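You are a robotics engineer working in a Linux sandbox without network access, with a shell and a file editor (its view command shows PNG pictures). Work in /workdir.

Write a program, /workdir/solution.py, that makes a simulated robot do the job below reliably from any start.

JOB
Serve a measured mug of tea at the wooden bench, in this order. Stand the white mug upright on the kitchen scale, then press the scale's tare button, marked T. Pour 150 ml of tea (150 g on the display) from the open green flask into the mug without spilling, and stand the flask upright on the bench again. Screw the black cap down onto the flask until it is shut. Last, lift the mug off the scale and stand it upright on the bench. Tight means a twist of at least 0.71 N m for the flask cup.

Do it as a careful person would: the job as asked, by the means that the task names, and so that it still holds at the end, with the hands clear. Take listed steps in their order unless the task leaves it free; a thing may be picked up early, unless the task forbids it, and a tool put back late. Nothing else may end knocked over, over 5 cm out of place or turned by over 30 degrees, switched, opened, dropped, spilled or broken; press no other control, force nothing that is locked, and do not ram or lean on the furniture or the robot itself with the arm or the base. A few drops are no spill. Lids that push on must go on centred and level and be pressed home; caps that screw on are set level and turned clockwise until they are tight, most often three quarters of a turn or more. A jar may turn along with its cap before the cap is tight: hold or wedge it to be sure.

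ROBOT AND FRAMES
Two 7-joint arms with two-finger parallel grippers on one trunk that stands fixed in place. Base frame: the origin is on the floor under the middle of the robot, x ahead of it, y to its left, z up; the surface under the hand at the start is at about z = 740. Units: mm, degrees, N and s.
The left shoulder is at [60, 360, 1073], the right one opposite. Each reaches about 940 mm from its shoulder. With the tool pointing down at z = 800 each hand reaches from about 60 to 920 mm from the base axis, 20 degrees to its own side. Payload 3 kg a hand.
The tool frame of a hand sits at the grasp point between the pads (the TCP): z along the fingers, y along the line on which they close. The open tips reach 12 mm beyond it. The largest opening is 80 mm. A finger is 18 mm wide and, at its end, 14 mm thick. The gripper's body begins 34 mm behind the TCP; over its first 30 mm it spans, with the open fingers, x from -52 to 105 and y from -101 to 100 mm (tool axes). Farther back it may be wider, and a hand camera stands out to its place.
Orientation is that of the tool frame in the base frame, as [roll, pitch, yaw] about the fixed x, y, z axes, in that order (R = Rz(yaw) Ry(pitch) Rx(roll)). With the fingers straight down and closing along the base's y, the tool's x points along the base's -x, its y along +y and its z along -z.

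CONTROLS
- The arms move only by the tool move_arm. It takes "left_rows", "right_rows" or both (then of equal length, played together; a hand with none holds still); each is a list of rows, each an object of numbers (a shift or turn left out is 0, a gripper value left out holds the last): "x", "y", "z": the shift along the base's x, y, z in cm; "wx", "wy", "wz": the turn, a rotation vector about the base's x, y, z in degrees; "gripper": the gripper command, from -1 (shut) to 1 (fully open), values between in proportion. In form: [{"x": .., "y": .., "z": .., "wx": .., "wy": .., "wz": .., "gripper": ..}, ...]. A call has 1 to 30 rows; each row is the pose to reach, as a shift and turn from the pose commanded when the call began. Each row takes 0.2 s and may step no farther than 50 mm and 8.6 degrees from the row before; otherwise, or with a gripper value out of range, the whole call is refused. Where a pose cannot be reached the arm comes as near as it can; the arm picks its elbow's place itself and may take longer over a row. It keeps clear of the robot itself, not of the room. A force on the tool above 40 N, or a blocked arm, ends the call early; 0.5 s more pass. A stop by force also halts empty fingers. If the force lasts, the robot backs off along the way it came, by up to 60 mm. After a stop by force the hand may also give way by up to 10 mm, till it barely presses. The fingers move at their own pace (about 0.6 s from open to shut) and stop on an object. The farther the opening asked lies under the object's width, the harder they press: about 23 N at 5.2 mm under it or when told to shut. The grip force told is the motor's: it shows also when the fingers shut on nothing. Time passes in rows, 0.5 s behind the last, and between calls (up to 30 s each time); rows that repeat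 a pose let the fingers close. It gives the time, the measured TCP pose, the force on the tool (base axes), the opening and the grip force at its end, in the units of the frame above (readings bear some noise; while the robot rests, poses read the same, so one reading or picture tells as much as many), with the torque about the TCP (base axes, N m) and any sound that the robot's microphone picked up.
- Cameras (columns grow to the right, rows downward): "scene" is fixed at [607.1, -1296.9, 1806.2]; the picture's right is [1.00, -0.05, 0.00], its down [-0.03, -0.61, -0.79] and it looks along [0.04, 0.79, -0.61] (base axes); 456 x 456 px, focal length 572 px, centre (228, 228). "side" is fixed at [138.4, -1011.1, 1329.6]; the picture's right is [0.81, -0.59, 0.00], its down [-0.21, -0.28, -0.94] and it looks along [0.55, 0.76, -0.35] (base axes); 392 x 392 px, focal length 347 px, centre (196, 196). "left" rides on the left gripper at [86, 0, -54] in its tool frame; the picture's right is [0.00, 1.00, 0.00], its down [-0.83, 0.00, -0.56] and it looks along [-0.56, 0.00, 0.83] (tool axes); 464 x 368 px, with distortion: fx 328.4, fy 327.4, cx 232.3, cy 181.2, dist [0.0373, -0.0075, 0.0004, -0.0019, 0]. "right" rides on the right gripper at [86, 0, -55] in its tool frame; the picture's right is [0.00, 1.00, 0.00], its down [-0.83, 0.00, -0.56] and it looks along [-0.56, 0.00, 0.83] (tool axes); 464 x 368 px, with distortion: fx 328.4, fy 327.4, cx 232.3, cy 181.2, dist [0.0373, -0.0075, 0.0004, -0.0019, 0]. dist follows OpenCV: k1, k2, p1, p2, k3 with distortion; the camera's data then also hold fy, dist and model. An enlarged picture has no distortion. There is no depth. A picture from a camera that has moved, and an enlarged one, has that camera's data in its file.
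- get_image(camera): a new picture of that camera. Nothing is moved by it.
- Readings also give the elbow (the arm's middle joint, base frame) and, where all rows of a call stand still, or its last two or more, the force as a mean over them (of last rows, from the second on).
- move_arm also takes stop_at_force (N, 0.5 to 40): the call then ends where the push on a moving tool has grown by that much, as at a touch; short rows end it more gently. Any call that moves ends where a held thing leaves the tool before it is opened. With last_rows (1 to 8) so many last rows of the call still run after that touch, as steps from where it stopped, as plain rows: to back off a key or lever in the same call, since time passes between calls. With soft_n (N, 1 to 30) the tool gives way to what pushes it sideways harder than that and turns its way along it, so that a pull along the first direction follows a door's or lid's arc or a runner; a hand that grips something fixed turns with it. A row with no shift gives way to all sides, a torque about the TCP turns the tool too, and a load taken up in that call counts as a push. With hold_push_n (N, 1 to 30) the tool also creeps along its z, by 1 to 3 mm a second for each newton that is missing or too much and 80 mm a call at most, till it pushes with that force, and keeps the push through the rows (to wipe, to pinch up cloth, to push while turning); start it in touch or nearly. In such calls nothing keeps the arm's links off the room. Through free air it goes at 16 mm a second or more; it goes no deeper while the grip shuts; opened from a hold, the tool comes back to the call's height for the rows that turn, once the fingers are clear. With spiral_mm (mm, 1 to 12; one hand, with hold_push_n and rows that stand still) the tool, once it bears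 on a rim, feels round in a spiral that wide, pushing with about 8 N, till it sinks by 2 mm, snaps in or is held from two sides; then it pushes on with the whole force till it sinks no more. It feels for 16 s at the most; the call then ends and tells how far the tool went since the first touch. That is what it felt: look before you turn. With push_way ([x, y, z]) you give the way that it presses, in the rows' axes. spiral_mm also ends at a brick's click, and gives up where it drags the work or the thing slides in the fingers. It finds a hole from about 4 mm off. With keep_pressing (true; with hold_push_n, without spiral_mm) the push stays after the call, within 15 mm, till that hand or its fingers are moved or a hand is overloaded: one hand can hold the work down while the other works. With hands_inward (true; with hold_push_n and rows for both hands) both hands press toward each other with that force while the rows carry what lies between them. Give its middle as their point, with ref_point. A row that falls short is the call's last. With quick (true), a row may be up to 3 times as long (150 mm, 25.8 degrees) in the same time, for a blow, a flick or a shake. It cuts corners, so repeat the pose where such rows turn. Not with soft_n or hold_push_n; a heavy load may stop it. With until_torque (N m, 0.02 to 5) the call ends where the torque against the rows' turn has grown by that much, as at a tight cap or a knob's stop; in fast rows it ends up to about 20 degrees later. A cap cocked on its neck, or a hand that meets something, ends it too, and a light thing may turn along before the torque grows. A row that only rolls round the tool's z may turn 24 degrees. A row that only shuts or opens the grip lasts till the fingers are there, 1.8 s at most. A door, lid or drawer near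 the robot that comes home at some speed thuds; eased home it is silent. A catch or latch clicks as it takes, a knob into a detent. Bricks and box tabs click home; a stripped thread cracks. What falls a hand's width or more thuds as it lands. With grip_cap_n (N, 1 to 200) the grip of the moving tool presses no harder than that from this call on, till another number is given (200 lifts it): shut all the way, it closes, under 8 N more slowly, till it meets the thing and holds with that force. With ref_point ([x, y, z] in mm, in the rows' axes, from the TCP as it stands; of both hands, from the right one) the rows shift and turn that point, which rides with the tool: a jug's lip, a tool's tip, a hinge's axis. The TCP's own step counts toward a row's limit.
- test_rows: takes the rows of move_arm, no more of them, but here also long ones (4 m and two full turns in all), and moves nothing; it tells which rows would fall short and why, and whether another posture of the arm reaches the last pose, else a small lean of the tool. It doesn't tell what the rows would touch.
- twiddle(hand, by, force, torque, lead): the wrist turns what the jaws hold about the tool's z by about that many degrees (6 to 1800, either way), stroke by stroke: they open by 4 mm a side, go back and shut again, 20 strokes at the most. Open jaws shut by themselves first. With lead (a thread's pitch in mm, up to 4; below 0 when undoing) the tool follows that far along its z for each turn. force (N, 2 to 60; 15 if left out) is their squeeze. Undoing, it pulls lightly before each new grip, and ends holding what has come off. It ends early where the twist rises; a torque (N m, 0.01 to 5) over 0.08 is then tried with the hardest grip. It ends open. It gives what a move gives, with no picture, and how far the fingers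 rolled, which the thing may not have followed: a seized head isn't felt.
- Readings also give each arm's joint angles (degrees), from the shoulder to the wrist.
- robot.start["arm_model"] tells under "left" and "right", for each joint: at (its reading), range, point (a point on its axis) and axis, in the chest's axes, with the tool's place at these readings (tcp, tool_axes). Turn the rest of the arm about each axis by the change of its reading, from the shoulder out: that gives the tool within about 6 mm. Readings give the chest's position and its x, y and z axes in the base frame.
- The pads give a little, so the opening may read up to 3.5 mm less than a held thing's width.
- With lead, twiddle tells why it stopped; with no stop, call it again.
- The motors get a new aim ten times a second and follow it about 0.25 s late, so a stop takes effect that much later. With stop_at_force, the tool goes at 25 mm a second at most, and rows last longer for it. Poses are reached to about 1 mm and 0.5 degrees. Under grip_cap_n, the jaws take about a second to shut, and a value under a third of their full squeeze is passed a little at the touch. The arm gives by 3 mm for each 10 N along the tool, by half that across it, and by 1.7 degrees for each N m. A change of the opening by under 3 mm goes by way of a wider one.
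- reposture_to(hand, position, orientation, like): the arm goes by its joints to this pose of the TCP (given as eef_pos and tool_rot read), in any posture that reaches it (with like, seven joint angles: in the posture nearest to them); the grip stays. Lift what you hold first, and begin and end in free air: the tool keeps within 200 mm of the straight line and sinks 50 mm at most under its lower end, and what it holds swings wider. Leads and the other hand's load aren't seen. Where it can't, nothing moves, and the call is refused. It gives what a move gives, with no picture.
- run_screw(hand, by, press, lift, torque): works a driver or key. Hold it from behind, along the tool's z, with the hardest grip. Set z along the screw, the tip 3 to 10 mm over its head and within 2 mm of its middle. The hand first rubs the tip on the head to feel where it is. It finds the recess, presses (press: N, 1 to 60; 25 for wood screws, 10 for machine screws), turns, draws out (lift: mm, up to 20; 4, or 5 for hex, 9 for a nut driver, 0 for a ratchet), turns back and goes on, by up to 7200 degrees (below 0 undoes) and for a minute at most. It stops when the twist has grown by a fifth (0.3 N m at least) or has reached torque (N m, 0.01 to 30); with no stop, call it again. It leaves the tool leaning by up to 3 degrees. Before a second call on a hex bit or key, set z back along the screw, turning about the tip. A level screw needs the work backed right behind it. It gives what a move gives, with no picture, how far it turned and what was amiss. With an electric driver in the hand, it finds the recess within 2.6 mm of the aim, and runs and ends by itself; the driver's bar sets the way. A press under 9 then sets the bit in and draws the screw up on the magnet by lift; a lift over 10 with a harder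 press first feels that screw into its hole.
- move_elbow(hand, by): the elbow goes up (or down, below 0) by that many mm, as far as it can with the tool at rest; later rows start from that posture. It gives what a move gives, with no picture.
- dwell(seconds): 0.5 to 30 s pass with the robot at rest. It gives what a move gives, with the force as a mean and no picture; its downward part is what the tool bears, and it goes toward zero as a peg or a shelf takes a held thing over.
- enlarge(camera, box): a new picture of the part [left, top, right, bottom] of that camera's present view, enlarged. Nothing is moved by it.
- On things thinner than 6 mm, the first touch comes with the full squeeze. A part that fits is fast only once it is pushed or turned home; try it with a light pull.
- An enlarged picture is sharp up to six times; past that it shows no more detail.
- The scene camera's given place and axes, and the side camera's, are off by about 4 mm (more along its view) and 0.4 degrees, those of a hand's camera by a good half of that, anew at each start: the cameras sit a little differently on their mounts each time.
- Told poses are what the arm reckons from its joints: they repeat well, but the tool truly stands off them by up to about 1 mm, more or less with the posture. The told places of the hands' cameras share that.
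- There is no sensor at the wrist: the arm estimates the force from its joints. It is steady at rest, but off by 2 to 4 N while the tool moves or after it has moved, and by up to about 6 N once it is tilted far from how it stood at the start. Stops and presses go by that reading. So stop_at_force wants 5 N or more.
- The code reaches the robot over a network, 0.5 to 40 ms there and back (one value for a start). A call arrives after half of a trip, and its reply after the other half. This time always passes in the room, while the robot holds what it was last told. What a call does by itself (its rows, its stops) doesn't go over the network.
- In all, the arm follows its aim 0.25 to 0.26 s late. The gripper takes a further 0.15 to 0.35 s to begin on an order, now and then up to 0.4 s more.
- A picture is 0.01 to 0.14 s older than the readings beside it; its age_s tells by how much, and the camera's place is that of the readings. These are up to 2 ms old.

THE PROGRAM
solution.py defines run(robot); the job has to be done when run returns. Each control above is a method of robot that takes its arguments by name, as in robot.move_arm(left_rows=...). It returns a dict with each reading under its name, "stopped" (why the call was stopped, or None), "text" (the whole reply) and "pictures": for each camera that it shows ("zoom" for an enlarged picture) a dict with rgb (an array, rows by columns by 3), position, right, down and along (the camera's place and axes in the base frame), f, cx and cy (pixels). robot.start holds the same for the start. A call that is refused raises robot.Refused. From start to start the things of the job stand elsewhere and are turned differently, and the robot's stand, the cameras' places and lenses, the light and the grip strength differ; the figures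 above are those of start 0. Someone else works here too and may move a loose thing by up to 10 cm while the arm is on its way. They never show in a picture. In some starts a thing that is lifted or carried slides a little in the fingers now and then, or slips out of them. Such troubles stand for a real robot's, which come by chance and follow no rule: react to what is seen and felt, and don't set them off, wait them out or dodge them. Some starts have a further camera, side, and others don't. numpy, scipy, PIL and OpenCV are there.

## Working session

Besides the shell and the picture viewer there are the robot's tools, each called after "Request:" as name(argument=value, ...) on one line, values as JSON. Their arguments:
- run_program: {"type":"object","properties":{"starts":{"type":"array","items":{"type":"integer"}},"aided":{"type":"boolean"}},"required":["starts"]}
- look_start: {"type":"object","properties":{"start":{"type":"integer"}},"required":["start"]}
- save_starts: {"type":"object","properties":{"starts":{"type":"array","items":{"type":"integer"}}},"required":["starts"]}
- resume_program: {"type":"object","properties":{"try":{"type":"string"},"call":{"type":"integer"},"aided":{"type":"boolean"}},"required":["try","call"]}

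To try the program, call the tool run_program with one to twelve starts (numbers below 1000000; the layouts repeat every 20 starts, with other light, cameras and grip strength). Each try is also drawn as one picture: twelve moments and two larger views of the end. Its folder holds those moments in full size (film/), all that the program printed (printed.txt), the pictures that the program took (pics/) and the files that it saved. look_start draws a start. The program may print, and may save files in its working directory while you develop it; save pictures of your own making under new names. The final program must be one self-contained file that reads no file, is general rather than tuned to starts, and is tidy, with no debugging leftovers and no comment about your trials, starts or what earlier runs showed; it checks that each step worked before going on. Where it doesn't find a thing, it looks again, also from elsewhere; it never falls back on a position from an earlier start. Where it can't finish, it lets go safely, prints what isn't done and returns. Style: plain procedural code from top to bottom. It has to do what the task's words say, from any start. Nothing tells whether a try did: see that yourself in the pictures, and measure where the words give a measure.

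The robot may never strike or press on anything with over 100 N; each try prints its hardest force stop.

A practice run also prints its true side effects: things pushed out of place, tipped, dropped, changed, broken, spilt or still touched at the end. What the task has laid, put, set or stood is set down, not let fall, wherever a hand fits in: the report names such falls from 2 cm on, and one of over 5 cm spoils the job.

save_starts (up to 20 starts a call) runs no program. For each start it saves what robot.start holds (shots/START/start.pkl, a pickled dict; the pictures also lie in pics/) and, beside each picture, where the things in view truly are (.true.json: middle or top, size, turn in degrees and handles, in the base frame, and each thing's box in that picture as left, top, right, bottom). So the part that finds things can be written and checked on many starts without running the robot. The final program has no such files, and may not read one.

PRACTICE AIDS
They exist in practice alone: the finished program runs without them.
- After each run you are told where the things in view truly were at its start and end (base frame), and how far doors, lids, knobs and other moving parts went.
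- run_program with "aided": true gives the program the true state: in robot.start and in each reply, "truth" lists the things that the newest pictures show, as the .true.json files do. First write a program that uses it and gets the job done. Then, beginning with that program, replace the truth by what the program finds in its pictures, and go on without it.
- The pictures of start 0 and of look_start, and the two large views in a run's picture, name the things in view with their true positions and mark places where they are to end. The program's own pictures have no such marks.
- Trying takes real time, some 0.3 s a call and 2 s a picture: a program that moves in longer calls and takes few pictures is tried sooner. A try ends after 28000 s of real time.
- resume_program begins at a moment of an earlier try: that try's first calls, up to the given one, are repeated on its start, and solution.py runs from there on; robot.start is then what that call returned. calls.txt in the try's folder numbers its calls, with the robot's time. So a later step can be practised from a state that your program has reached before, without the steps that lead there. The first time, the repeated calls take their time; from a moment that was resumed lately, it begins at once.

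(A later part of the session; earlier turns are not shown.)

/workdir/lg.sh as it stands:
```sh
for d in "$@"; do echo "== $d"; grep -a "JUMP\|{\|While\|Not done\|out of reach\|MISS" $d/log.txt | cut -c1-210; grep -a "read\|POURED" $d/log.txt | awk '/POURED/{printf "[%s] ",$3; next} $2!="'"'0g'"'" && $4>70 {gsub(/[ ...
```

```bash
cd /workdir; sh lg.sh runs/015_*; grep -a -A6 "PRINT CAP" runs/015_start31/log.txt | cut -c1-250
```

```text
== runs/015_start31
   JUMP flask [540. 101. 867.] -> [536. 102. 867.] yaw -62.0 tilt 0
   JUMP cap [536. 101. 976.] -> [541. 102. 975.] yaw -75.0 tilt 1
   JUMP cap [541. 102. 975.] -> [537. 101. 972.] yaw 77.0 tilt 0
222 258s close_flask/park/travel l p=550,150,1257 F=-0,-0,-2 w=80.0 q=163,-91,-32,84,-84,145,-209 [left hand out of reach, approached as far as the arm can: row 13 (row 13: joint 1, 7 at its end (1 is at the sh
223 259s close_flask/park/travel/move l p=549,151,1257 F=-0,-0,-2 w=80.0 q=164,-91,-32,84,-84,145,-209 [left hand out of reach, approached as far as the arm can: row 1 (row 1: joint 1, 7 at its end (1 is at the
224 260s close_flask/park/travel/move l p=548,151,1257 F=-0,-0,-2 w=80.0 q=163,-91,-32,84,-84,145,-208 [left hand out of reach, approached as far as the arm can: row 1 (row 1: joint 1, 7 at its end (1 is at the
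225 261s close_flask/park/travel/move l p=547,151,1256 F=-1,-0,0 w=80.0 q=163,-91,-32,84,-84,145,-209 [left hand out of reach, approached as far as the arm can: row 1 (row 1: joint 1, 7 at its end (1 is at the 
PRINT While trying to screw the cap on: the left hand fell short by 60 mm.
228 264s clear_hands/park/move l p=546,151,1256 F=0,0,-1 w=80.0 q=163,-91,-32,84,-83,145,-209 [left hand out of reach, approached as far as the arm can: row 1 (row 1: joint 1, 7 at its end (1 is at the shoulder
229 265s clear_hands/park/move l p=544,151,1256 F=1,-0,-1 w=80.0 q=163,-91,-31,85,-83,145,-209 [left hand out of reach, approached as far as the arm can: row 1 (row 1: joint 1, 7 at its end (1 is at the shoulde
230 266s clear_hands/park/move l p=543,151,1256 F=-0,0,-0 w=80.0 q=163,-91,-31,85,-83,145,-209 [left hand out of reach, approached as far as the arm can: row 1 (row 1: joint 1, 7 at its end (1 is at the shoulde
PRINT While trying to screw the cap on: the left hand fell short by 30 mm.
233 269s clear_hands/park/move l p=542,151,1256 F=0,-0,-0 w=80.0 q=163,-92,-31,85,-83,145,-208 [left hand out of reach, approached as far as the arm can: row 1 (row 1: joint 1, 7 at its end (1 is at the shoulde
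234 270s clear_hands/park/move l p=542,151,1255 F=0,-0,-0 w=80.0 q=163,-92,-31,86,-82,145,-209 [left hand out of reach, approached as far as the arm can: row 1 (row 1: joint 1, 7 at its end (1 is at the shoulde
235 271s clear_hands/park/move l p=540,151,1255 F=0,-0,-0 w=80.0 q=163,-92,-31,86,-82,145,-209 [left hand out of reach, approached as far as the arm can: row 1 (row 1: joint 1, 7 at its end (1 is at the shoulde
PRINT While trying to screw the cap on: the left hand fell short by 31 mm.
238 275s clear_hands/park/move l p=539,150,1255 F=0,1,-0 w=80.0 q=163,-92,-31,86,-82,145,-209 [left hand out of reach, approached as far as the arm can: row 1 (row 1: joint 1, 7 at its end (1 is at the shoulder
239 275s clear_hands/park/move l p=538,151,1255 F=0,1,-0 w=80.0 q=163,-92,-31,86,-82,145,-209 [left hand out of reach, approached as far as the arm can: row 1 (row 1: joint 1, 7 at its end (1 is at the shoulder
240 276s clear_hands/park/move l p=537,151,1255 F=0,0,-1 w=80.0 q=163,-92,-31,86,-82,145,-209 [left hand out of reach, approached as far as the arm can: row 1 (row 1: joint 1, 7 at its end (1 is at the shoulder
PRINT While trying to screw the cap on: the left hand fell short by 30 mm.
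243 280s clear_hands/park/move l p=536,151,1255 F=-1,1,-1 w=80.0 q=163,-92,-31,86,-82,145,-209 [left hand out of reach, approached as far as the arm can: row 1 (row 1: joint 1, 7 at its end (1 is at the shoulde
244 280s clear_hands/park/move l p=535,150,1255 F=-2,0,-0 w=80.0 q=163,-92,-31,86,-81,145,-209 [left hand out of reach, approached as far as the arm can: row 1 (row 1: joint 1, 7 at its end (1 is at the shoulde
245 281s clear_hands/park/move l p=535,151,1255 F=-1,1,-0 w=80.0 q=163,-92,-31,87,-81,145,-209 [left hand out of reach, approached as far as the arm can: row 1 (row 1: joint 1, 7 at its end (1 is at the shoulde
PRINT While letting go: the left hand fell short by 30 mm.
PRINT Not done: screw the cap on; stand the mug on the bench.
300@73.9 300@73.9 0@73.9 51s@r 0@73.9 52s@r 0@73.9 0@70.5 0@72.2 0@73.5 0@75.0 0@76.8 0@78.2 0@79.7 0@81.4 15@82.8 35@82.5 45@82.5 52@82.5 57@82.5 62@82.5 67@83.3 76@83.2 82@83.3 88@83.8 96@84.1 104@84.1 111@84.2 115@84.2 119@84.5 126@84.7 131@84.7 135@84.7 138@84.7 140@84.3 141@84.3 141@84.4 142@84.4 143@84.4 143@84.4 140@85.1 143@85.0 146@85.0 148@85.0 150@85.0 152@85.0 123s@r 153@79.3 124s@r 153@79.3 [153] 132s@r 133s@r 

| 8,52,34#14 | -8,0,5#52 | -1,0,16#199 
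== runs/015_start32
300@74.0 300@74.0 0@74.0 52s@r 0@74.0 53s@r 0@74.0 0@70.6 0@72.2 0@73.6 0@75.1 0@76.7 0@78.2 0@79.8 0@80.9 2@82.6 21@82.6 30@82.6 37@83.2 47@83.2 54@83.2 59@83.2 64@83.2 69@83.8 77@83.8 82@83.8 86@84.6 96@84.6 103@84.6 107@85.2 117@85.2 123@85.2 128@85.2 132@85.2 136@85.2 140@84.9 142@84.9 144@84.9 144@84.6 145@84.6 146@84.6 146@84.6 147@84.8 148@84.9 149@84.9 149@85.1 150@85.3 152@85.3 122s@r 149@80.3 123s@r 149@80.3 [149] 130s@r 131s@r 

| 24,-51,31#17 | -9,-0,6#55 | -0,0,16#205 | 20,-54,31#234 21,-52,33#237 
== runs/015_start33
   JUMP cap [522. 117. 976.] -> [518. 118. 976.] yaw 79.0 tilt 1
   JUMP flask [519. 118. 867.] -> [523. 119. 867.] yaw 99.0 tilt 1
   JUMP cap [518. 118. 976.] -> [525. 119. 975.] yaw -78.0 tilt 1
   JUMP cap [525. 119. 975.] -> [522. 117. 972.] yaw 75.0 tilt 0
227 255s close_flask/park/travel l p=523,159,1216 F=-3,-1,1 w=80.0 q=160,-99,-32,96,-80,144,-209 [left hand out of reach, approached as far as the arm can: row 12 (row 12: joint 2, 7 at its end (1 is at the sho
228 256s close_flask/park/travel/move l p=522,161,1218 F=-2,-2,0 w=80.0 q=160,-99,-32,95,-79,144,-208 [left hand out of reach, approached as far as the arm can: row 1 (row 1: joint 2, 7 at its end (1 is at the 
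229 256s close_flask/park/travel/move l p=520,161,1218 F=-2,-1,1 w=80.0 q=160,-99,-32,95,-79,145,-209 [left hand out of reach, approached as far as the arm can: row 1 (row 1: joint 2, 7 at its end (1 is at the 
230 257s close_flask/park/travel/move l p=519,162,1218 F=-1,-1,2 w=80.0 q=160,-99,-32,96,-79,145,-209 [left hand out of reach, approached as far as the arm can: row 1 (row 1: joint 2, 7 at its end (1 is at the 
PRINT While trying to screw the cap on: the left hand fell short by 40 mm.
233 261s clear_hands/park/move l p=518,160,1219 F=-1,-0,2 w=80.0 q=160,-98,-32,95,-79,145,-209 [left hand out of reach, approached as far as the arm can: row 1 (row 1: joint 2, 7 at its end (1 is at the shoulde
234 262s clear_hands/park/move l p=517,161,1219 F=-1,-0,1 w=80.0 q=160,-99,-32,96,-78,145,-209 [left hand out of reach, approached as far as the arm can: row 1 (row 1: joint 2, 7 at its end (1 is at the shoulde
235 262s clear_hands/park/move l p=517,161,1219 F=-1,-2,0 w=80.0 q=160,-99,-32,95,-78,145,-209 [left hand out of reach, approached as far as the arm can: row 1 (row 1: joint 2, 7 at its end (1 is at the shoulde
PRINT While trying to screw the cap on: the left hand fell short by 29 mm.
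238 266s clear_hands/park/move l p=516,161,1220 F=-1,-1,1 w=80.0 q=160,-98,-32,95,-78,145,-209 [left hand out of reach, approached as far as the arm can: row 1 (row 1: joint 2, 7 at its end (1 is at the shoulde
239 266s clear_hands/park/move l p=515,160,1220 F=-2,-2,2 w=80.0 q=160,-98,-32,96,-78,145,-209 [left hand out of reach, approached as far as the arm can: row 1 (row 1: joint 2, 7 at its end (1 is at the shoulde
240 267s clear_hands/park/move l p=514,161,1220 F=-2,-2,1 w=80.0 q=160,-98,-32,96,-78,145,-209 [left hand out of reach, approached as far as the arm can: row 1 (row 1: joint 2, 7 at its end (1 is at the shoulde
PRINT While trying to screw the cap on: the left hand fell short by 29 mm.
243 271s clear_hands/park/move l p=513,160,1221 F=-1,-1,1 w=80.0 q=160,-98,-32,96,-77,145,-209 [left hand out of reach, approached as far as the arm can: row 1 (row 1: joint 2, 7 at its end (1 is at the shoulde
244 271s clear_hands/park/move l p=513,160,1221 F=-1,-1,2 w=80.0 q=160,-98,-32,96,-77,145,-209 [left hand out of reach, approached as far as the arm can: row 1 (row 1: joint 2, 7 at its end (1 is at the shoulde
245 272s clear_hands/park/move l p=512,159,1222 F=-1,-1,1 w=80.0 q=160,-98,-32,95,-77,145,-209 [left hand out of reach, approached as far as the arm can: row 1 (row 1: joint 2, 7 at its end (1 is at the shoulde
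PRINT While trying to screw the cap on: the left hand fell short by 28 mm.
247 275s clear_hands/let_go r p=139,78,826 F=-4,-3,0 w=80.0 q=97,39,10,130,-82,98,-11 [right hand out of reach, approached as far as the arm can: row 5 (row 5: the arm would meet the robot's body; short by 9.0 
248 275s clear_hands/park/move l p=511,159,1222 F=-3,-0,1 w=80.0 q=160,-98,-32,95,-77,145,-209 [left hand out of reach, approached as far as the arm can: row 1 (row 1: joint 2, 7 at its end (1 is at the shoulde
249 276s clear_hands/park/move l p=510,159,1223 F=-2,-0,1 w=80.0 q=161,-99,-31,95,-77,146,-209 [left hand out of reach, approached as far as the arm can: row 1 (row 1: joint 2, 7 at its end (1 is at the shoulde
250 277s clear_hands/park/move l p=509,158,1223 F=-1,1,1 w=80.0 q=161,-99,-31,95,-77,146,-209 [left hand out of reach, approached as far as the arm can: row 1 (row 1: joint 2, 7 at its end (1 is at the shoulder
PRINT While letting go: the left hand fell short by 29 mm.
PRINT Not done: screw the cap on; stand the mug on the bench.
300@74.0 300@74.0 0@74.0 52s@r 0@74.0 53s@r 0@74.0 0@71.1 0@72.6 0@74.2 0@75.5 0@77.1 0@78.5 0@80.2 2@81.7 16@81.6 23@81.7 27@81.6 32@82.4 41@82.4 48@82.4 52@82.9 61@83.3 69@83.3 75@83.3 80@83.3 84@83.7 90@84.1 98@84.1 104@84.5 112@84.5 118@84.5 122@84.5 126@84.5 129@84.5 132@84.9 137@84.9 140@84.9 143@84.3 144@84.4 144@84.4 145@84.4 146@84.8 147@84.7 149@84.8 150@84.8 151@84.9 152@84.9 152@84.9 153@85.3 122s@r 150@79.4 123s@r 150@79.4 [150] 130s@r 132s@r 

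| -14,47,35#16 | -8,0,5#52 -8,3,6#177 | 0,-1,15#208 
== runs/015_start34
   JUMP flask [539.  76. 866.] -> [526.  69. 866.] yaw 89.0 tilt 0
PRINT While trying to pour the tea: the flask has moved by 19 mm.
   JUMP cap [524.  69. 976.] -> [528.  70. 975.] yaw -67.0 tilt 1
   JUMP cap [528.  70. 975.] -> [525.  69. 972.] yaw 87.0 tilt 0
300@74.0 300@74.0 0@74.0 51s@r 0@74.0 52s@r 0@74.0 0@70.7 0@72.1 0@73.6 0@75.2 0@76.8 0@77.9 0@79.6 0@81.2 11@82.5 28@82.4 38@82.5 45@82.5 51@82.5 56@82.8 63@82.8 68@83.5 77@83.3 82@83.3 87@84.1 97@84.2 105@84.2 110@84.2 115@84.6 122@84.6 126@84.6 131@84.6 134@84.6 138@84.6 140@84.6 142@84.6 144@84.6 144@84.6 145@84.6 146@84.6 147@84.6 147@84.6 148@84.6 149@85.0 150@84.9 151@85.0 154@85.4 123s@r 154@79.9 124s@r 154@79.9 [154] 132s@r 133s@r 

| -14,47,33#14 | -8,0,5#51 -12,0,4#162 -13,3,3#174 | -0,-0,15#207 | -14,47,34#237 
== runs/015_start35
300@74.1 300@74.1 0@74.0 52s@r 0@74.1 53s@r 0@74.1 0@70.7 0@72.3 0@73.6 0@75.3 0@76.6 0@78.2 0@79.5 0@81.0 6@82.6 26@82.6 36@82.6 43@82.6 49@82.6 54@83.0 60@83.0 66@83.4 73@83.8 82@83.8 87@83.8 92@84.1 99@84.5 107@84.5 112@84.5 118@84.9 125@84.9 129@84.9 133@84.9 137@84.9 140@84.6 141@84.6 138@84.6 138@84.6 138@84.6 138@85.0 138@85.4 142@85.8 148@85.5 152@85.5 119s@r 155@79.6 120s@r 155@79.6 [155] 127s@r 128s@r 

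| -17,38,34#15 | -8,-0,6#54 | 1,-0,16#198 | -17,37,33#227 -16,35,36#228 
== runs/015_start36
PRINT While trying to pour the tea: the flask is empty at 11 g.
   JUMP flask [457.  36. 870.] -> [434.  34. 866.] yaw 102.0 tilt 0
   JUMP flask [434.  34. 866.] -> [536. 152. 777.] yaw 140.0 tilt 90
PRINT While trying to pour the tea: the flask cannot be found.
PRINT While trying to pour the tea: the flask cannot be found.
PRINT While trying to pour the tea: the flask cannot be found.
PRINT Not done: pour the tea; screw the cap on; stand the mug on the bench.
300@74.1 300@74.1 0@74.1 57s@r 0@74.1 58s@r 0@74.1 0@70.6 0@72.0 0@73.5 0@74.9 0@76.5 0@78.2 0@79.7 0@81.0 2@82.5 3@82.5 3@83.3 4@84.1 3@84.5 3@85.3 4@86.2 4@86.6 3@87.5 3@88.0 3@89.0 4@89.6 2@90.5 4@91.1 0@91.6 0@93.0 3@94.7 12@94.7 14@94.7 17@94.9 15@95.5 14@95.8 12@96.6 13@97.6 13@98.0 11@98.6 11@99.3 13@100.1 14@100.8 13@101.0 14@101.8 13@102.4 13@103.1 14@103.9 13@104.6 14@105.1 14@106.0 14@106.3 14@107.0 14@107.9 14@108.6 11@109.7 11@110.4 

| -14,-49,34#16 | -48,-1,5#56 -48,0,-4#57 | -48,-1,-3#184 
== runs/015_start37
300@74.0 300@74.0 0@74.0 51s@r 0@74.0 52s@r 0@74.0 0@70.6 0@72.2 0@73.5 0@75.0 0@76.4 0@78.1 0@79.5 0@80.9 7@82.9 31@82.5 40@82.5 47@82.5 52@82.5 57@83.2 68@83.2 73@83.3 79@83.2 84@83.9 93@83.8 97@83.8 102@84.6 112@84.6 118@84.6 123@84.6 127@84.6 130@84.6 134@84.6 136@84.6 139@84.6 141@84.6 142@84.6 144@84.6 144@84.6 145@84.6 146@84.6 146@84.6 147@85.0 148@85.0 150@85.0 152@85.0 120s@r 150@79.8 121s@r 150@79.8 [150] 128s@r 129s@r 

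| -15,45,34#14 -13,42,37#18 | -9,0,5#52 | 1,-0,14#202 | -15,44,33#233 
== runs/015_start38
300@74.3 300@74.3 0@74.3 50s@r 0@74.3 51s@r 0@74.3 0@70.7 0@72.1 0@73.5 0@75.1 0@76.6 0@78.2 0@79.6 0@81.2 11@82.8 33@82.8 44@82.8 53@82.8 59@82.8 65@82.8 69@82.8 73@83.5 82@83.5 87@83.5 92@84.1 101@84.1 106@84.3 113@84.5 119@84.4 123@84.4 127@84.4 130@84.4 132@84.4 134@84.4 136@84.4 138@84.4 139@84.4 141@84.7 143@84.6 145@84.6 147@84.6 149@84.6 151@84.6 153@84.6 118s@r 150@79.1 119s@r 150@79.1 [150] 126s@r 128s@r 

| -2,-53,36#14 | -8,-0,6#53 | 0,0,15#197 | -1,-53,37#226 
== runs/015_start39
   JUMP cap [497.  99. 976.] -> [502. 100. 975.] yaw -48.0 tilt 1
   JUMP cap [502. 100. 975.] -> [498.  99. 972.] yaw 106.0 tilt 0
216 253s close_flask/park/travel/move l p=464,161,1209 F=1,0,-0 w=80.0 q=151,-98,-38,106,-66,138,-209 [left hand out of reach, approached as far as the arm can: row 15 (row 15: joint 2, 7 at its end (1 is at th
217 255s close_flask/park/travel/move l p=464,160,1209 F=1,0,-0 w=80.0 q=152,-98,-38,106,-66,138,-209 [left hand out of reach, approached as far as the arm can: row 1 (row 1: joint 2, 7 at its end (1 is at the 
218 255s close_flask/park/travel/move l p=464,160,1210 F=1,0,-0 w=80.0 q=152,-98,-38,106,-66,138,-209 [left hand out of reach, approached as far as the arm can: row 1 (row 1: joint 2, 7 at its end (1 is at the 
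PRINT While trying to screw the cap on: the left hand fell short by 47 mm.
221 259s clear_hands/park/move l p=462,160,1210 F=1,1,0 w=80.0 q=152,-98,-38,106,-66,138,-209 [left hand out of reach, approached as far as the arm can: row 1 (row 1: joint 2, 7 at its end (1 is at the shoulder
222 260s clear_hands/park/move l p=462,159,1210 F=0,0,0 w=80.0 q=152,-99,-37,106,-66,138,-209 [left hand out of reach, approached as far as the arm can: row 1 (row 1: joint 2, 7 at its end (1 is at the shoulder
223 260s clear_hands/park/move l p=461,159,1211 F=0,-0,-0 w=80.0 q=152,-99,-37,105,-66,139,-209 [left hand out of reach, approached as far as the arm can: row 1 (row 1: joint 2, 7 at its end (1 is at the should
PRINT While trying to screw the cap on: the left hand fell short by 29 mm.
226 264s clear_hands/park/move l p=461,158,1212 F=-0,-1,-0 w=80.0 q=153,-98,-37,105,-66,139,-209 [left hand out of reach, approached as far as the arm can: row 1 (row 1: joint 2, 7 at its end (1 is at the shoul
227 265s clear_hands/park/move l p=459,158,1212 F=0,-0,-0 w=80.0 q=153,-98,-37,105,-65,139,-209 [left hand out of reach, approached as far as the arm can: row 1 (row 1: joint 2, 7 at its end (1 is at the should
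228 266s clear_hands/park/move l p=459,158,1213 F=0,-0,-1 w=80.0 q=154,-99,-36,105,-66,140,-209 [left hand out of reach, approached as far as the arm can: row 1 (row 1: joint 2, 7 at its end (1 is at the should
PRINT While trying to screw the cap on: the left hand fell short by 28 mm.
231 269s clear_hands/park/move l p=458,158,1214 F=0,0,-1 w=80.0 q=154,-99,-36,105,-66,140,-209 [left hand out of reach, approached as far as the arm can: row 1 (row 1: joint 2, 7 at its end (1 is at the shoulde
232 270s clear_hands/park/move l p=457,158,1215 F=1,0,-1 w=80.0 q=154,-98,-36,105,-65,140,-209 [left hand out of reach, approached as far as the arm can: row 1 (row 1: joint 2, 7 at its end (1 is at the shoulde
233 270s clear_hands/park/move l p=457,158,1215 F=1,-0,-1 w=80.0 q=154,-98,-36,105,-65,140,-209 [left hand out of reach, approached as far as the arm can: row 1 (row 1: joint 2, 7 at its end (1 is at the should
PRINT While trying to screw the cap on: the left hand fell short by 28 mm.
235 273s clear_hands/let_go r p=146,61,825 F=0,7,-7 w=80.0 q=96,37,10,133,-83,98,-9 [right hand out of reach, approached as far as the arm can: row 3 (row 3: the arm would meet the robot's body; short by 9.0 mm
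236 274s clear_hands/park/move l p=456,157,1216 F=2,0,-1 w=80.0 q=154,-99,-36,105,-66,140,-209 [left hand out of reach, approached as far as the arm can: row 1 (row 1: joint 2, 7 at its end (1 is at the shoulde
237 274s clear_hands/park/move l p=455,156,1216 F=2,0,-1 w=80.0 q=154,-99,-36,105,-66,140,-209 [left hand out of reach, approached as far as the arm can: row 1 (row 1: joint 2, 7 at its end (1 is at the shoulde
238 275s clear_hands/park/move l p=454,157,1217 F=1,-0,-1 w=80.0 q=155,-98,-36,104,-65,141,-209 [left hand out of reach, approached as far as the arm can: row 1 (row 1: joint 2, 7 at its end (1 is at the should
PRINT While letting go: the left hand fell short by 28 mm.
PRINT Not done: screw the cap on; stand the mug on the bench.
300@74.0 300@74.0 0@74.0 52s@r 0@74.0 54s@r 0@74.0 0@70.7 0@72.2 0@74.0 0@75.2 0@76.7 0@78.3 0@79.6 0@81.2 8@82.8 27@82.7 37@82.7 44@82.7 50@82.8 56@83.1 63@83.1 68@83.4 74@83.8 82@83.8 87@84.2 95@84.2 103@84.6 110@84.6 115@85.0 122@84.9 127@85.0 132@85.0 135@85.0 138@84.7 140@84.7 137@84.7 137@84.7 137@84.7 139@85.0 142@85.1 145@85.1 147@85.1 149@85.1 150@85.1 152@85.1 123s@r 153@79.1 124s@r 153@79.2 [153] 132s@r 133s@r 

| -11,-50,33#16 | -9,1,6#52 | 0,1,14#197 
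== runs/015_start40
   JUMP mug [ 518. -274.  788.] -> [ 521. -357.  787.] yaw -145.0 tilt 0
PRINT While trying to stand the mug on the scale: the mug is not to be seen where it should be.
PRINT While trying to screw the cap on: the left hand was stopped: stopped in row 9 (left hand): the held thing left the tool; the commanded pose is now the measured one.
   JUMP cap [541. 119. 975.] -> [538. 118. 972.] yaw 85.0 tilt 0
300@73.9 300@73.9 0@73.9 72s@r 0@73.9 73s@r 0@73.9 0@70.5 0@72.0 0@73.5 0@75.1 0@76.5 0@78.1 0@79.7 0@81.1 10@82.8 31@82.4 39@82.4 45@82.4 50@82.4 55@83.1 65@83.1 70@83.1 75@83.7 85@83.7 91@83.9 97@84.0 103@84.2 109@84.4 115@84.6 121@84.6 126@84.6 130@84.6 133@84.6 136@84.6 139@84.6 141@84.6 144@84.6 146@84.6 148@84.6 150@84.6 151@84.6 152@84.6 136s@r 149@78.8 137s@r 149@78.8 [149] 144s@r 145s@r 

| 15,-50,35#27 12,-50,37#28 4,-47,41#31 | -8,0,6#64 | -1,0,35#206 -1,0,198#207 | 0,0,197#208 | -0,0,14#242 | 17,-51,41#272 
== runs/015_start41
PRINT While trying to screw the cap on: the left hand was stopped: stopped in row 11 (left hand): the held thing left the tool; the commanded pose is now the measured one.
PRINT While trying to screw the cap on: the cap does not go over the neck.
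PRINT While trying to screw the cap on: the left hand was stopped: stopped in row 28 (left hand): the held thing left the tool; the commanded pose is now the measured one.
PRINT While trying to screw the cap on: the cap does not go over the neck.
PRINT Not done: screw the cap on; stand the mug on the bench.
300@74.1 300@74.1 0@74.1 50s@r 0@74.1 51s@r 0@74.1 0@70.7 0@72.1 0@73.6 0@75.2 0@76.8 0@78.4 0@79.9 0@81.0 5@82.6 23@82.6 32@82.6 39@82.6 45@83.2 54@83.2 60@83.2 65@83.9 75@83.9 82@83.9 87@83.9 92@84.6 102@84.5 107@84.6 112@85.2 121@85.2 127@85.2 131@85.2 136@85.2 139@84.9 141@84.9 141@84.9 139@84.9 138@84.9 138@85.2 141@85.3 144@85.3 147@85.3 149@85.3 151@85.3 119s@r 153@79.7 120s@r 153@79.7 [153] 128s@r 129s@r 

| 15,53,37#15 | -8,-0,6#53 -16,0,9#166 | -0,0,15#201 -3,217,241#202 | -4,217,239#203 | 7,-0,39#242 | 7,0,41#254 -33,-76,93#255 | 6,-0,14#290 | 7,-0,14#298 
== runs/015_start42
   JUMP flask [521.  80. 867.] -> [517.  81. 867.] yaw 154.0 tilt 0
   JUMP cap [521.  80. 976.] -> [516.  81. 976.] yaw 82.0 tilt 0
   JUMP cap [516.  81. 976.] -> [522.  81. 975.] yaw -74.0 tilt 1
   JUMP cap [522.  81. 975.] -> [519.  80. 972.] yaw 79.0 tilt 0
300@73.8 300@73.9 0@73.8 50s@r 0@73.9 51s@r 0@73.9 0@70.6 0@72.2 0@73.7 0@75.1 0@76.7 0@78.2 0@79.7 0@81.3 11@82.5 29@82.6 40@82.6 48@82.6 54@82.6 59@82.8 65@83.0 71@83.2 77@83.9 88@83.9 94@83.9 100@84.1 105@84.1 111@84.4 117@84.4 122@84.6 127@84.6 131@84.6 135@84.6 137@84.6 139@84.6 141@84.6 142@84.6 143@84.6 144@84.6 144@84.6 145@84.8 146@84.8 147@85.1 148@85.0 150@85.0 153@85.1 119s@r 152@79.9 120s@r 152@79.9 [152] 128s@r 128s@r 

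| 6,-53,34#14 5,-53,38#15 | -9,-0,6#53 | 0,0,15#200 | 13,-49,34#230 
PRINT CAP [ -2.8281414   -1.01067534 198.76397993]
218 246s close_flask/let_go/grip r p=535,101,826 F=-5,-2,-1 w=80.0 q=71,47,-14,112,-118,70,-14
219 248s close_flask/let_go r p=455,96,825 F=-3,0,2 w=80.0 q=76,42,-11,121,-113,77,-12
220 251s close_flask/park/move l p=536,100,1097 F=-0,1,-2 w=80.0 q=11,-2,18,117,0,65,-178
221 253s close_flask/park/travel l p=536,101,1258 F=0,0,-2 w=80.0 q=11,-3,17,94,0,88,-178
222 258s close_flask/park/travel l p=550,150,1257 F=-0,-0,-2 w=80.0 q=163,-91,-32,84,-84,145,-209 [left hand out of reach, approached as far as the arm can: row 13 (row 13: joint 1, 7 at its end (1 is at the shoulder); short by 7.0 mm and 9.0 degrees
223 259s close_flask/park/travel/move l p=549,151,1257 F=-0,-0,-2 w=80.0 q=164,-91,-32,84,-84,145,-209 [left hand out of reach, approached as far as the arm can: row 1 (row 1: joint 1, 7 at its end (1 is at the shoulder); short by 5.0 mm and 7.0 degr
```

```bash
cd /workdir; grep -av "   read" runs/015_start36/log.txt | awk '/pour\/grip_flask\/take/{p=1} p' | cut -c1-200 | head -130
```

```text
54 76s pour/grip_flask/take l p=460,37,876 F=0,-2,-2 w=79.9 q=66,27,-6,140,-111,82,-11
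55 77s pour/grip_flask/take/grip l p=460,36,876 F=0,-1,-2 w=73.4 q=66,27,-6,140,-111,82,-11
56 79s pour/lift/move l p=460,37,919 F=-0,-3,-9 w=72.8 q=66,19,-7,143,-112,81,-16 IN=-48,-1,5 tilt=0
57 82s pour/travel/move l p=634,154,920 F=-0,-2,-8 w=72.8 q=52,27,-19,130,-122,70,-15 IN=-48,0,-4 tilt=10
58 85s pour/watch_display/travel/move r p=480,-101,1011 F=-1,-1,1 w=79.9 q=16,-7,15,137,4,46,-17
59 pic right pour/watch_display
   MEASURE scale s=0.77 [ 6.867e+02 -6.000e-01  7.580e+02] e=[-0.3 -0.6  0. ]
   MEASURE mug s=0.69 [687.    7.9 758. ] e=[2.5 1.3 0. ]
61 pic left pour
62 87s pour/move l p=636,148,924 F=0,-1,-9 w=72.8 q=54,27,-20,129,-121,68,-35 IN=-48,-0,-3 tilt=22
63 89s pour/move l p=639,138,913 F=2,-2,-9 w=72.8 q=56,30,-21,127,-120,68,-56 IN=-48,-0,-3 tilt=42
64 91s pour/move l p=642,129,886 F=2,-1,-8 w=72.8 q=57,35,-22,124,-118,68,-73 IN=-49,0,-3 tilt=61
65 pic left pour
66 92s pour/move l p=643,128,885 F=0,-1,-7 w=72.8 q=57,36,-22,123,-118,68,-74 IN=-48,-0,-3 tilt=61
67 92s pour/run_tea l p=643,130,884 F=0,-2,-8 w=72.8 q=57,36,-22,124,-118,68,-75 IN=-48,0,-3 tilt=62
69 93s pour/run_tea l p=642,130,884 F=1,-2,-9 w=72.8 q=57,36,-22,124,-118,68,-76 IN=-48,0,-3 tilt=64
71 94s pour/run_tea l p=642,131,885 F=0,-2,-8 w=72.8 q=57,36,-22,124,-118,68,-78 IN=-48,-0,-3 tilt=65
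73 95s pour/run_tea l p=641,131,884 F=1,-2,-7 w=72.8 q=57,36,-22,124,-118,68,-79 IN=-48,-0,-4 tilt=67
75 95s pour/run_tea l p=642,132,885 F=-0,-2,-7 w=72.8 q=57,36,-22,124,-118,68,-81 IN=-48,-1,-3 tilt=68
77 96s pour/run_tea l p=642,132,885 F=1,-2,-7 w=72.8 q=58,36,-23,124,-118,68,-82 IN=-48,0,-3 tilt=70
79 97s pour/run_tea l p=641,134,884 F=1,-1,-7 w=72.8 q=58,36,-23,124,-118,68,-84 IN=-48,-0,-3 tilt=71
81 98s pour/run_tea l p=641,133,884 F=0,-1,-8 w=72.8 q=58,36,-23,124,-118,67,-85 IN=-48,0,-3 tilt=72
83 98s pour/run_tea l p=641,133,885 F=0,-1,-8 w=72.8 q=58,36,-23,124,-118,68,-86 IN=-48,0,-3 tilt=74
85 99s pour/run_tea l p=641,134,885 F=0,-3,-9 w=72.8 q=58,36,-23,124,-118,67,-88 IN=-48,0,-3 tilt=75
87 100s pour/run_tea l p=641,134,884 F=0,-3,-7 w=72.8 q=58,36,-23,124,-118,68,-89 IN=-49,-0,-3 tilt=77
89 101s pour/run_tea l p=641,134,885 F=-1,-2,-8 w=72.8 q=58,36,-23,124,-118,67,-91 IN=-48,-0,-3 tilt=79
91 102s pour/run_tea l p=641,134,884 F=1,-1,-8 w=72.8 q=58,36,-24,124,-118,67,-92 IN=-48,-0,-3 tilt=80
93 102s pour/run_tea l p=640,134,886 F=2,-1,-8 w=72.8 q=58,36,-24,124,-118,67,-94 IN=-48,-0,-3 tilt=81
95 103s pour/run_tea l p=641,134,889 F=2,-3,-9 w=72.8 q=59,35,-24,124,-118,67,-96 IN=-48,-1,-3 tilt=83
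97 104s pour/run_tea l p=641,134,889 F=2,-2,-9 w=72.8 q=59,35,-24,124,-118,67,-96 IN=-48,-1,-3 tilt=83
99 105s pour/run_tea l p=641,134,891 F=2,-3,-8 w=72.8 q=59,35,-24,125,-118,67,-96 IN=-49,-1,-3 tilt=84
101 106s pour/run_tea l p=641,134,892 F=1,-3,-8 w=72.8 q=59,35,-24,125,-118,67,-97 IN=-49,0,-3 tilt=84
103 106s pour/run_tea l p=641,134,893 F=-0,-3,-8 w=72.8 q=59,34,-24,125,-118,67,-98 IN=-49,-0,-3 tilt=85
105 107s pour/run_tea l p=641,133,895 F=0,-4,-7 w=72.8 q=59,34,-24,125,-118,67,-99 IN=-49,-0,-3 tilt=86
107 108s pour/run_tea l p=641,133,896 F=1,-1,-7 w=72.8 q=59,34,-24,125,-118,67,-100 IN=-49,-0,-3 tilt=86
109 109s pour/run_tea l p=641,133,898 F=1,-3,-7 w=72.8 q=59,34,-25,125,-118,67,-100 IN=-49,-0,-3 tilt=87
111 109s pour/run_tea l p=642,133,900 F=0,-3,-6 w=72.8 q=59,34,-25,125,-118,66,-101 IN=-49,0,-4 tilt=88
113 110s pour/run_tea l p=641,133,901 F=1,-2,-6 w=72.8 q=59,34,-25,125,-118,66,-102 IN=-48,0,-3 tilt=88
115 111s pour/run_tea l p=641,132,903 F=2,-2,-6 w=72.8 q=59,33,-25,125,-118,66,-103 IN=-48,-0,-2 tilt=89
117 112s pour/run_tea l p=641,132,904 F=2,-2,-6 w=72.4 q=60,33,-25,125,-118,66,-104 IN=-48,-0,-2 tilt=90
119 112s pour/run_tea l p=642,132,905 F=1,-1,-6 w=72.4 q=60,33,-25,125,-118,66,-105 IN=-48,-0,-3 tilt=91
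121 113s pour/run_tea l p=642,131,907 F=2,-1,-6 w=72.4 q=60,33,-25,125,-118,66,-106 IN=-48,-0,-3 tilt=91
123 114s pour/run_tea l p=642,131,908 F=2,-0,-4 w=72.4 q=60,33,-25,125,-118,66,-106 IN=-48,0,-3 tilt=92
125 115s pour/run_tea l p=642,130,911 F=0,-1,-6 w=72.4 q=60,32,-25,125,-118,66,-108 IN=-49,1,-3 tilt=93
127 116s pour/run_tea l p=642,130,914 F=1,-1,-5 w=72.4 q=60,32,-26,125,-118,66,-110 IN=-49,0,-3 tilt=95
129 116s pour/run_tea l p=642,130,914 F=1,-1,-5 w=72.4 q=60,32,-26,125,-118,66,-110 IN=-49,-0,-3 tilt=95
131 117s pour/run_tea l p=642,129,914 F=1,0,-5 w=72.4 q=60,32,-26,125,-117,66,-110 IN=-49,0,-3 tilt=95
133 118s pour/run_tea l p=642,129,915 F=2,-1,-5 w=72.4 q=60,32,-26,125,-117,66,-110 IN=-48,0,-3 tilt=95
135 119s pour/run_tea l p=643,129,916 F=1,-1,-5 w=72.4 q=60,32,-26,125,-118,66,-111 IN=-48,-0,-3 tilt=96
137 120s pour/run_tea l p=643,129,917 F=2,-1,-5 w=72.4 q=60,32,-26,125,-118,66,-112 IN=-48,-0,-3 tilt=96
139 120s pour/run_tea l p=643,128,918 F=2,-1,-6 w=72.4 q=60,31,-26,125,-117,66,-112 IN=-49,-0,-3 tilt=97
141 121s pour/run_tea l p=643,128,919 F=2,-2,-5 w=72.4 q=60,31,-26,125,-117,66,-114 IN=-49,-0,-3 tilt=98
143 122s pour/run_tea l p=643,128,921 F=2,-2,-6 w=72.4 q=60,31,-26,125,-117,66,-114 IN=-48,0,-3 tilt=98
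145 123s pour/run_tea l p=643,128,922 F=2,-1,-5 w=72.4 q=61,31,-26,125,-117,66,-115 IN=-48,0,-3 tilt=98
147 124s pour/run_tea l p=644,126,924 F=0,-2,-5 w=72.4 q=61,31,-26,125,-117,65,-116 IN=-49,0,-3 tilt=99
149 124s pour/run_tea l p=644,126,925 F=0,-2,-5 w=72.4 q=61,31,-26,125,-117,65,-117 IN=-49,0,-3 tilt=100
151 125s pour/run_tea l p=644,126,926 F=1,-1,-5 w=72.4 q=61,30,-26,125,-117,65,-118 IN=-49,0,-3 tilt=101
153 126s pour/run_tea l p=644,125,926 F=1,-2,-4 w=72.4 q=61,31,-26,125,-117,65,-118 IN=-49,-0,-3 tilt=101
155 127s pour/run_tea l p=644,125,929 F=2,-2,-4 w=72.4 q=61,30,-26,125,-117,65,-119 IN=-49,-0,-3 tilt=102
157 128s pour/run_tea l p=644,124,930 F=1,-1,-4 w=72.4 q=61,30,-26,125,-117,66,-120 IN=-49,-0,-3 tilt=102
159 128s pour/run_tea l p=644,123,931 F=0,-0,-5 w=72.4 q=61,30,-26,125,-117,65,-120 IN=-48,-0,-3 tilt=103
161 129s pour/run_tea l p=645,123,932 F=2,-1,-2 w=72.4 q=61,30,-27,125,-117,65,-121 IN=-49,0,-3 tilt=104
163 130s pour/run_tea l p=645,122,933 F=1,-2,-2 w=72.4 q=61,30,-27,125,-117,65,-122 IN=-48,0,-3 tilt=104
165 131s pour/run_tea l p=645,121,935 F=1,-2,-4 w=72.4 q=61,30,-27,125,-117,65,-123 IN=-49,-0,-3 tilt=105
167 132s pour/run_tea l p=645,121,936 F=1,-2,-4 w=72.4 q=61,30,-27,125,-117,65,-124 IN=-48,0,-3 tilt=106
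169 132s pour/run_tea l p=645,121,937 F=1,-2,-3 w=72.4 q=61,30,-27,125,-117,65,-124 IN=-48,0,-3 tilt=106
171 133s pour/run_tea l p=646,120,939 F=0,-1,-3 w=72.4 q=63,30,-28,125,-116,64,-125 IN=-49,-0,-3 tilt=107
173 134s pour/run_tea l p=646,119,940 F=1,-2,-4 w=72.4 q=63,30,-29,125,-116,64,-126 IN=-48,-0,-3 tilt=108
175 135s pour/run_tea l p=646,118,942 F=3,-2,-5 w=72.4 q=63,29,-29,125,-116,64,-127 IN=-49,-0,-3 tilt=108
177 136s pour/run_tea l p=646,117,943 F=0,-1,-6 w=72.4 q=63,29,-29,125,-116,64,-128 IN=-49,0,-3 tilt=109
179 136s pour/run_tea l p=647,117,944 F=-0,-0,-6 w=72.4 q=63,29,-29,124,-116,64,-129 IN=-48,0,-3 tilt=110
181 140s pour l p=642,130,901 F=2,-2,-4 w=72.4 q=57,33,-22,125,-118,68,-65 IN=-48,0,-3 tilt=51
182 142s pour l p=637,147,923 F=0,-4,-4 w=72.4 q=55,28,-21,129,-121,68,-41 IN=-49,-0,-3 tilt=27
183 144s pour l p=635,152,920 F=2,-1,-3 w=72.4 q=52,28,-19,130,-122,70,-16 IN=-48,-0,-3 tilt=10
PRINT While trying to pour the tea: the flask is empty at 11 g.
184 145s clear_hands l p=635,152,935 F=2,0,-4 w=72.4 q=52,25,-19,130,-122,69,-17 IN=-48,-1,-3 tilt=11
185 148s clear_hands/travel/move l p=460,37,921 F=1,-2,-6 w=72.4 q=66,19,-6,144,-113,81,-16 IN=-48,1,-3 tilt=11
186 149s clear_hands/set_down l p=461,36,919 F=0,-4,-3 w=72.4 q=68,19,-8,143,-112,81,-15 IN=-49,0,-3 tilt=11 [stopped: stopped in row 3 (left hand): the force on the tool changed by as much as was ask
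187 151s clear_hands/set_down/let_go/grip l p=460,36,919 F=0,-3,-0 w=79.9 q=68,19,-8,143,-112,81,-15 IN=-49,0,-4 tilt=11
188 152s clear_hands/set_down/let_go l p=381,27,919 F=1,-2,-0 w=79.9 q=73,17,-2,148,-102,86,-15
   JUMP flask [457.  36. 870.] -> [434.  34. 866.] yaw 102.0 tilt 0
189 154s clear_hands/let_go/grip r p=480,-102,1011 F=0,1,-0 w=79.9 q=16,-7,15,137,4,46,-17
190 155s clear_hands/let_go r p=476,-106,1091 F=-1,2,-2 w=79.9 q=16,-14,14,131,5,58,-18
191 158s clear_hands/park/travel/move l p=640,231,1150 F=2,-2,-0 w=79.9 q=48,-4,-22,133,-114,66,-45
   JUMP flask [434.  34. 866.] -> [536. 152. 777.] yaw 140.0 tilt 90
192 162s clear_hands/park/swing l p=530,200,1226 F=-0,2,-2 w=79.9 q=41,-1,-24,95,4,102,18
193 165s clear_hands/park/travel/move r p=530,-260,1225 F=0,0,0 w=79.9 q=4,-3,6,97,3,102,11
194 pic left survey/look_down
195 pic right survey/look_down
   FIND flask s=0.10 [488. 124. 740.] e=56
196 167s survey/look_down l p=440,340,1226 F=2,-1,0 w=79.9 q=34,-24,-25,115,-7,102,12
197 169s survey/look_down r p=440,-120,1226 F=1,-1,1 w=79.9 q=12,-11,15,106,10,99,27
198 pic left survey/look_down
199 pic right survey/look_down
   FIND flask s=0.07 [482.  82. 740.] e=88
200 173s survey/look_down l p=589,60,1226 F=1,0,-0 w=79.9 q=41,24,-20,62,14,110,24
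201 176s survey/look_down r p=590,-400,1226 F=0,0,0 w=79.9 q=-2,6,-2,85,-1,104,-4
202 pic left survey/look_down
203 pic right survey/look_down
   FIND flask s=0.08 [488.  88. 740.] e=80
204 179s survey/look_down l p=440,60,1226 F=2,1,0 w=79.9 q=50,-5,-15,100,8,98,36
205 181s survey/look_down r p=441,-400,1227 F=-1,0,-1 w=79.9 q=-3,-21,-2,115,-2,102,-5
206 pic left survey/look_down
207 pic right survey/look_down
   FIND flask s=0.07 [494. 100. 740.] e=67
208 186s survey/look_down l p=590,340,1227 F=-0,2,0 w=79.9 q=30,8,-31,85,4,105,-1
209 189s survey/look_down r p=590,-120,1226 F=-1,-1,1 w=79.9 q=11,17,13,72,3,106,25
210 pic left survey/look_down
211 pic right survey/look_down
   FIND flask s=0.07 [482.  82. 740.] e=88
PRINT While trying to pour the tea: the flask cannot be found.
212 194s clear_hands/park/travel/move l p=530,200,1226 F=1,1,-2 w=79.9 q=38,-1,-21,94,4,102,17
213 196s clear_hands/park/travel/move r p=530,-261,1227 F=0,1,-1 w=79.9 q=3,-4,7,97,3,102,10
214 pic left survey/look_down
215 pic right survey/look_down
   FIND flask s=0.10 [488. 124. 740.] e=56
216 198s survey/look_down l p=440,341,1226 F=1,-0,-0 w=79.9 q=38,-25,-28,116,-8,102,13
217 199s survey/look_down r p=439,-120,1226 F=1,-0,-1 w=79.9 q=10,-11,16,106,10,99,26
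218 pic left survey/look_down
219 pic right survey/look_down
   FIND flask s=0.07 [482.  82. 740.] e=88
220 203s survey/look_down l p=591,59,1226 F=1,2,0 w=79.9 q=43,24,-23,62,16,110,24
221 206s survey/look_down r p=591,-400,1227 F=-2,1,0 w=79.9 q=-4,7,-0,85,-1,104,-4
222 pic left survey/look_down
223 pic right survey/look_down
   FIND flask s=0.08 [488.  88. 740.] e=80
224 210s survey/look_down l p=440,60,1226 F=-0,3,-0 w=79.9 q=52,-5,-17,100,8,98,36
225 211s survey/look_down r p=440,-400,1227 F=0,-1,0 w=79.9 q=-4,-21,-1,115,-1,101,-5
226 pic left survey/look_down
227 pic right survey/look_down
```

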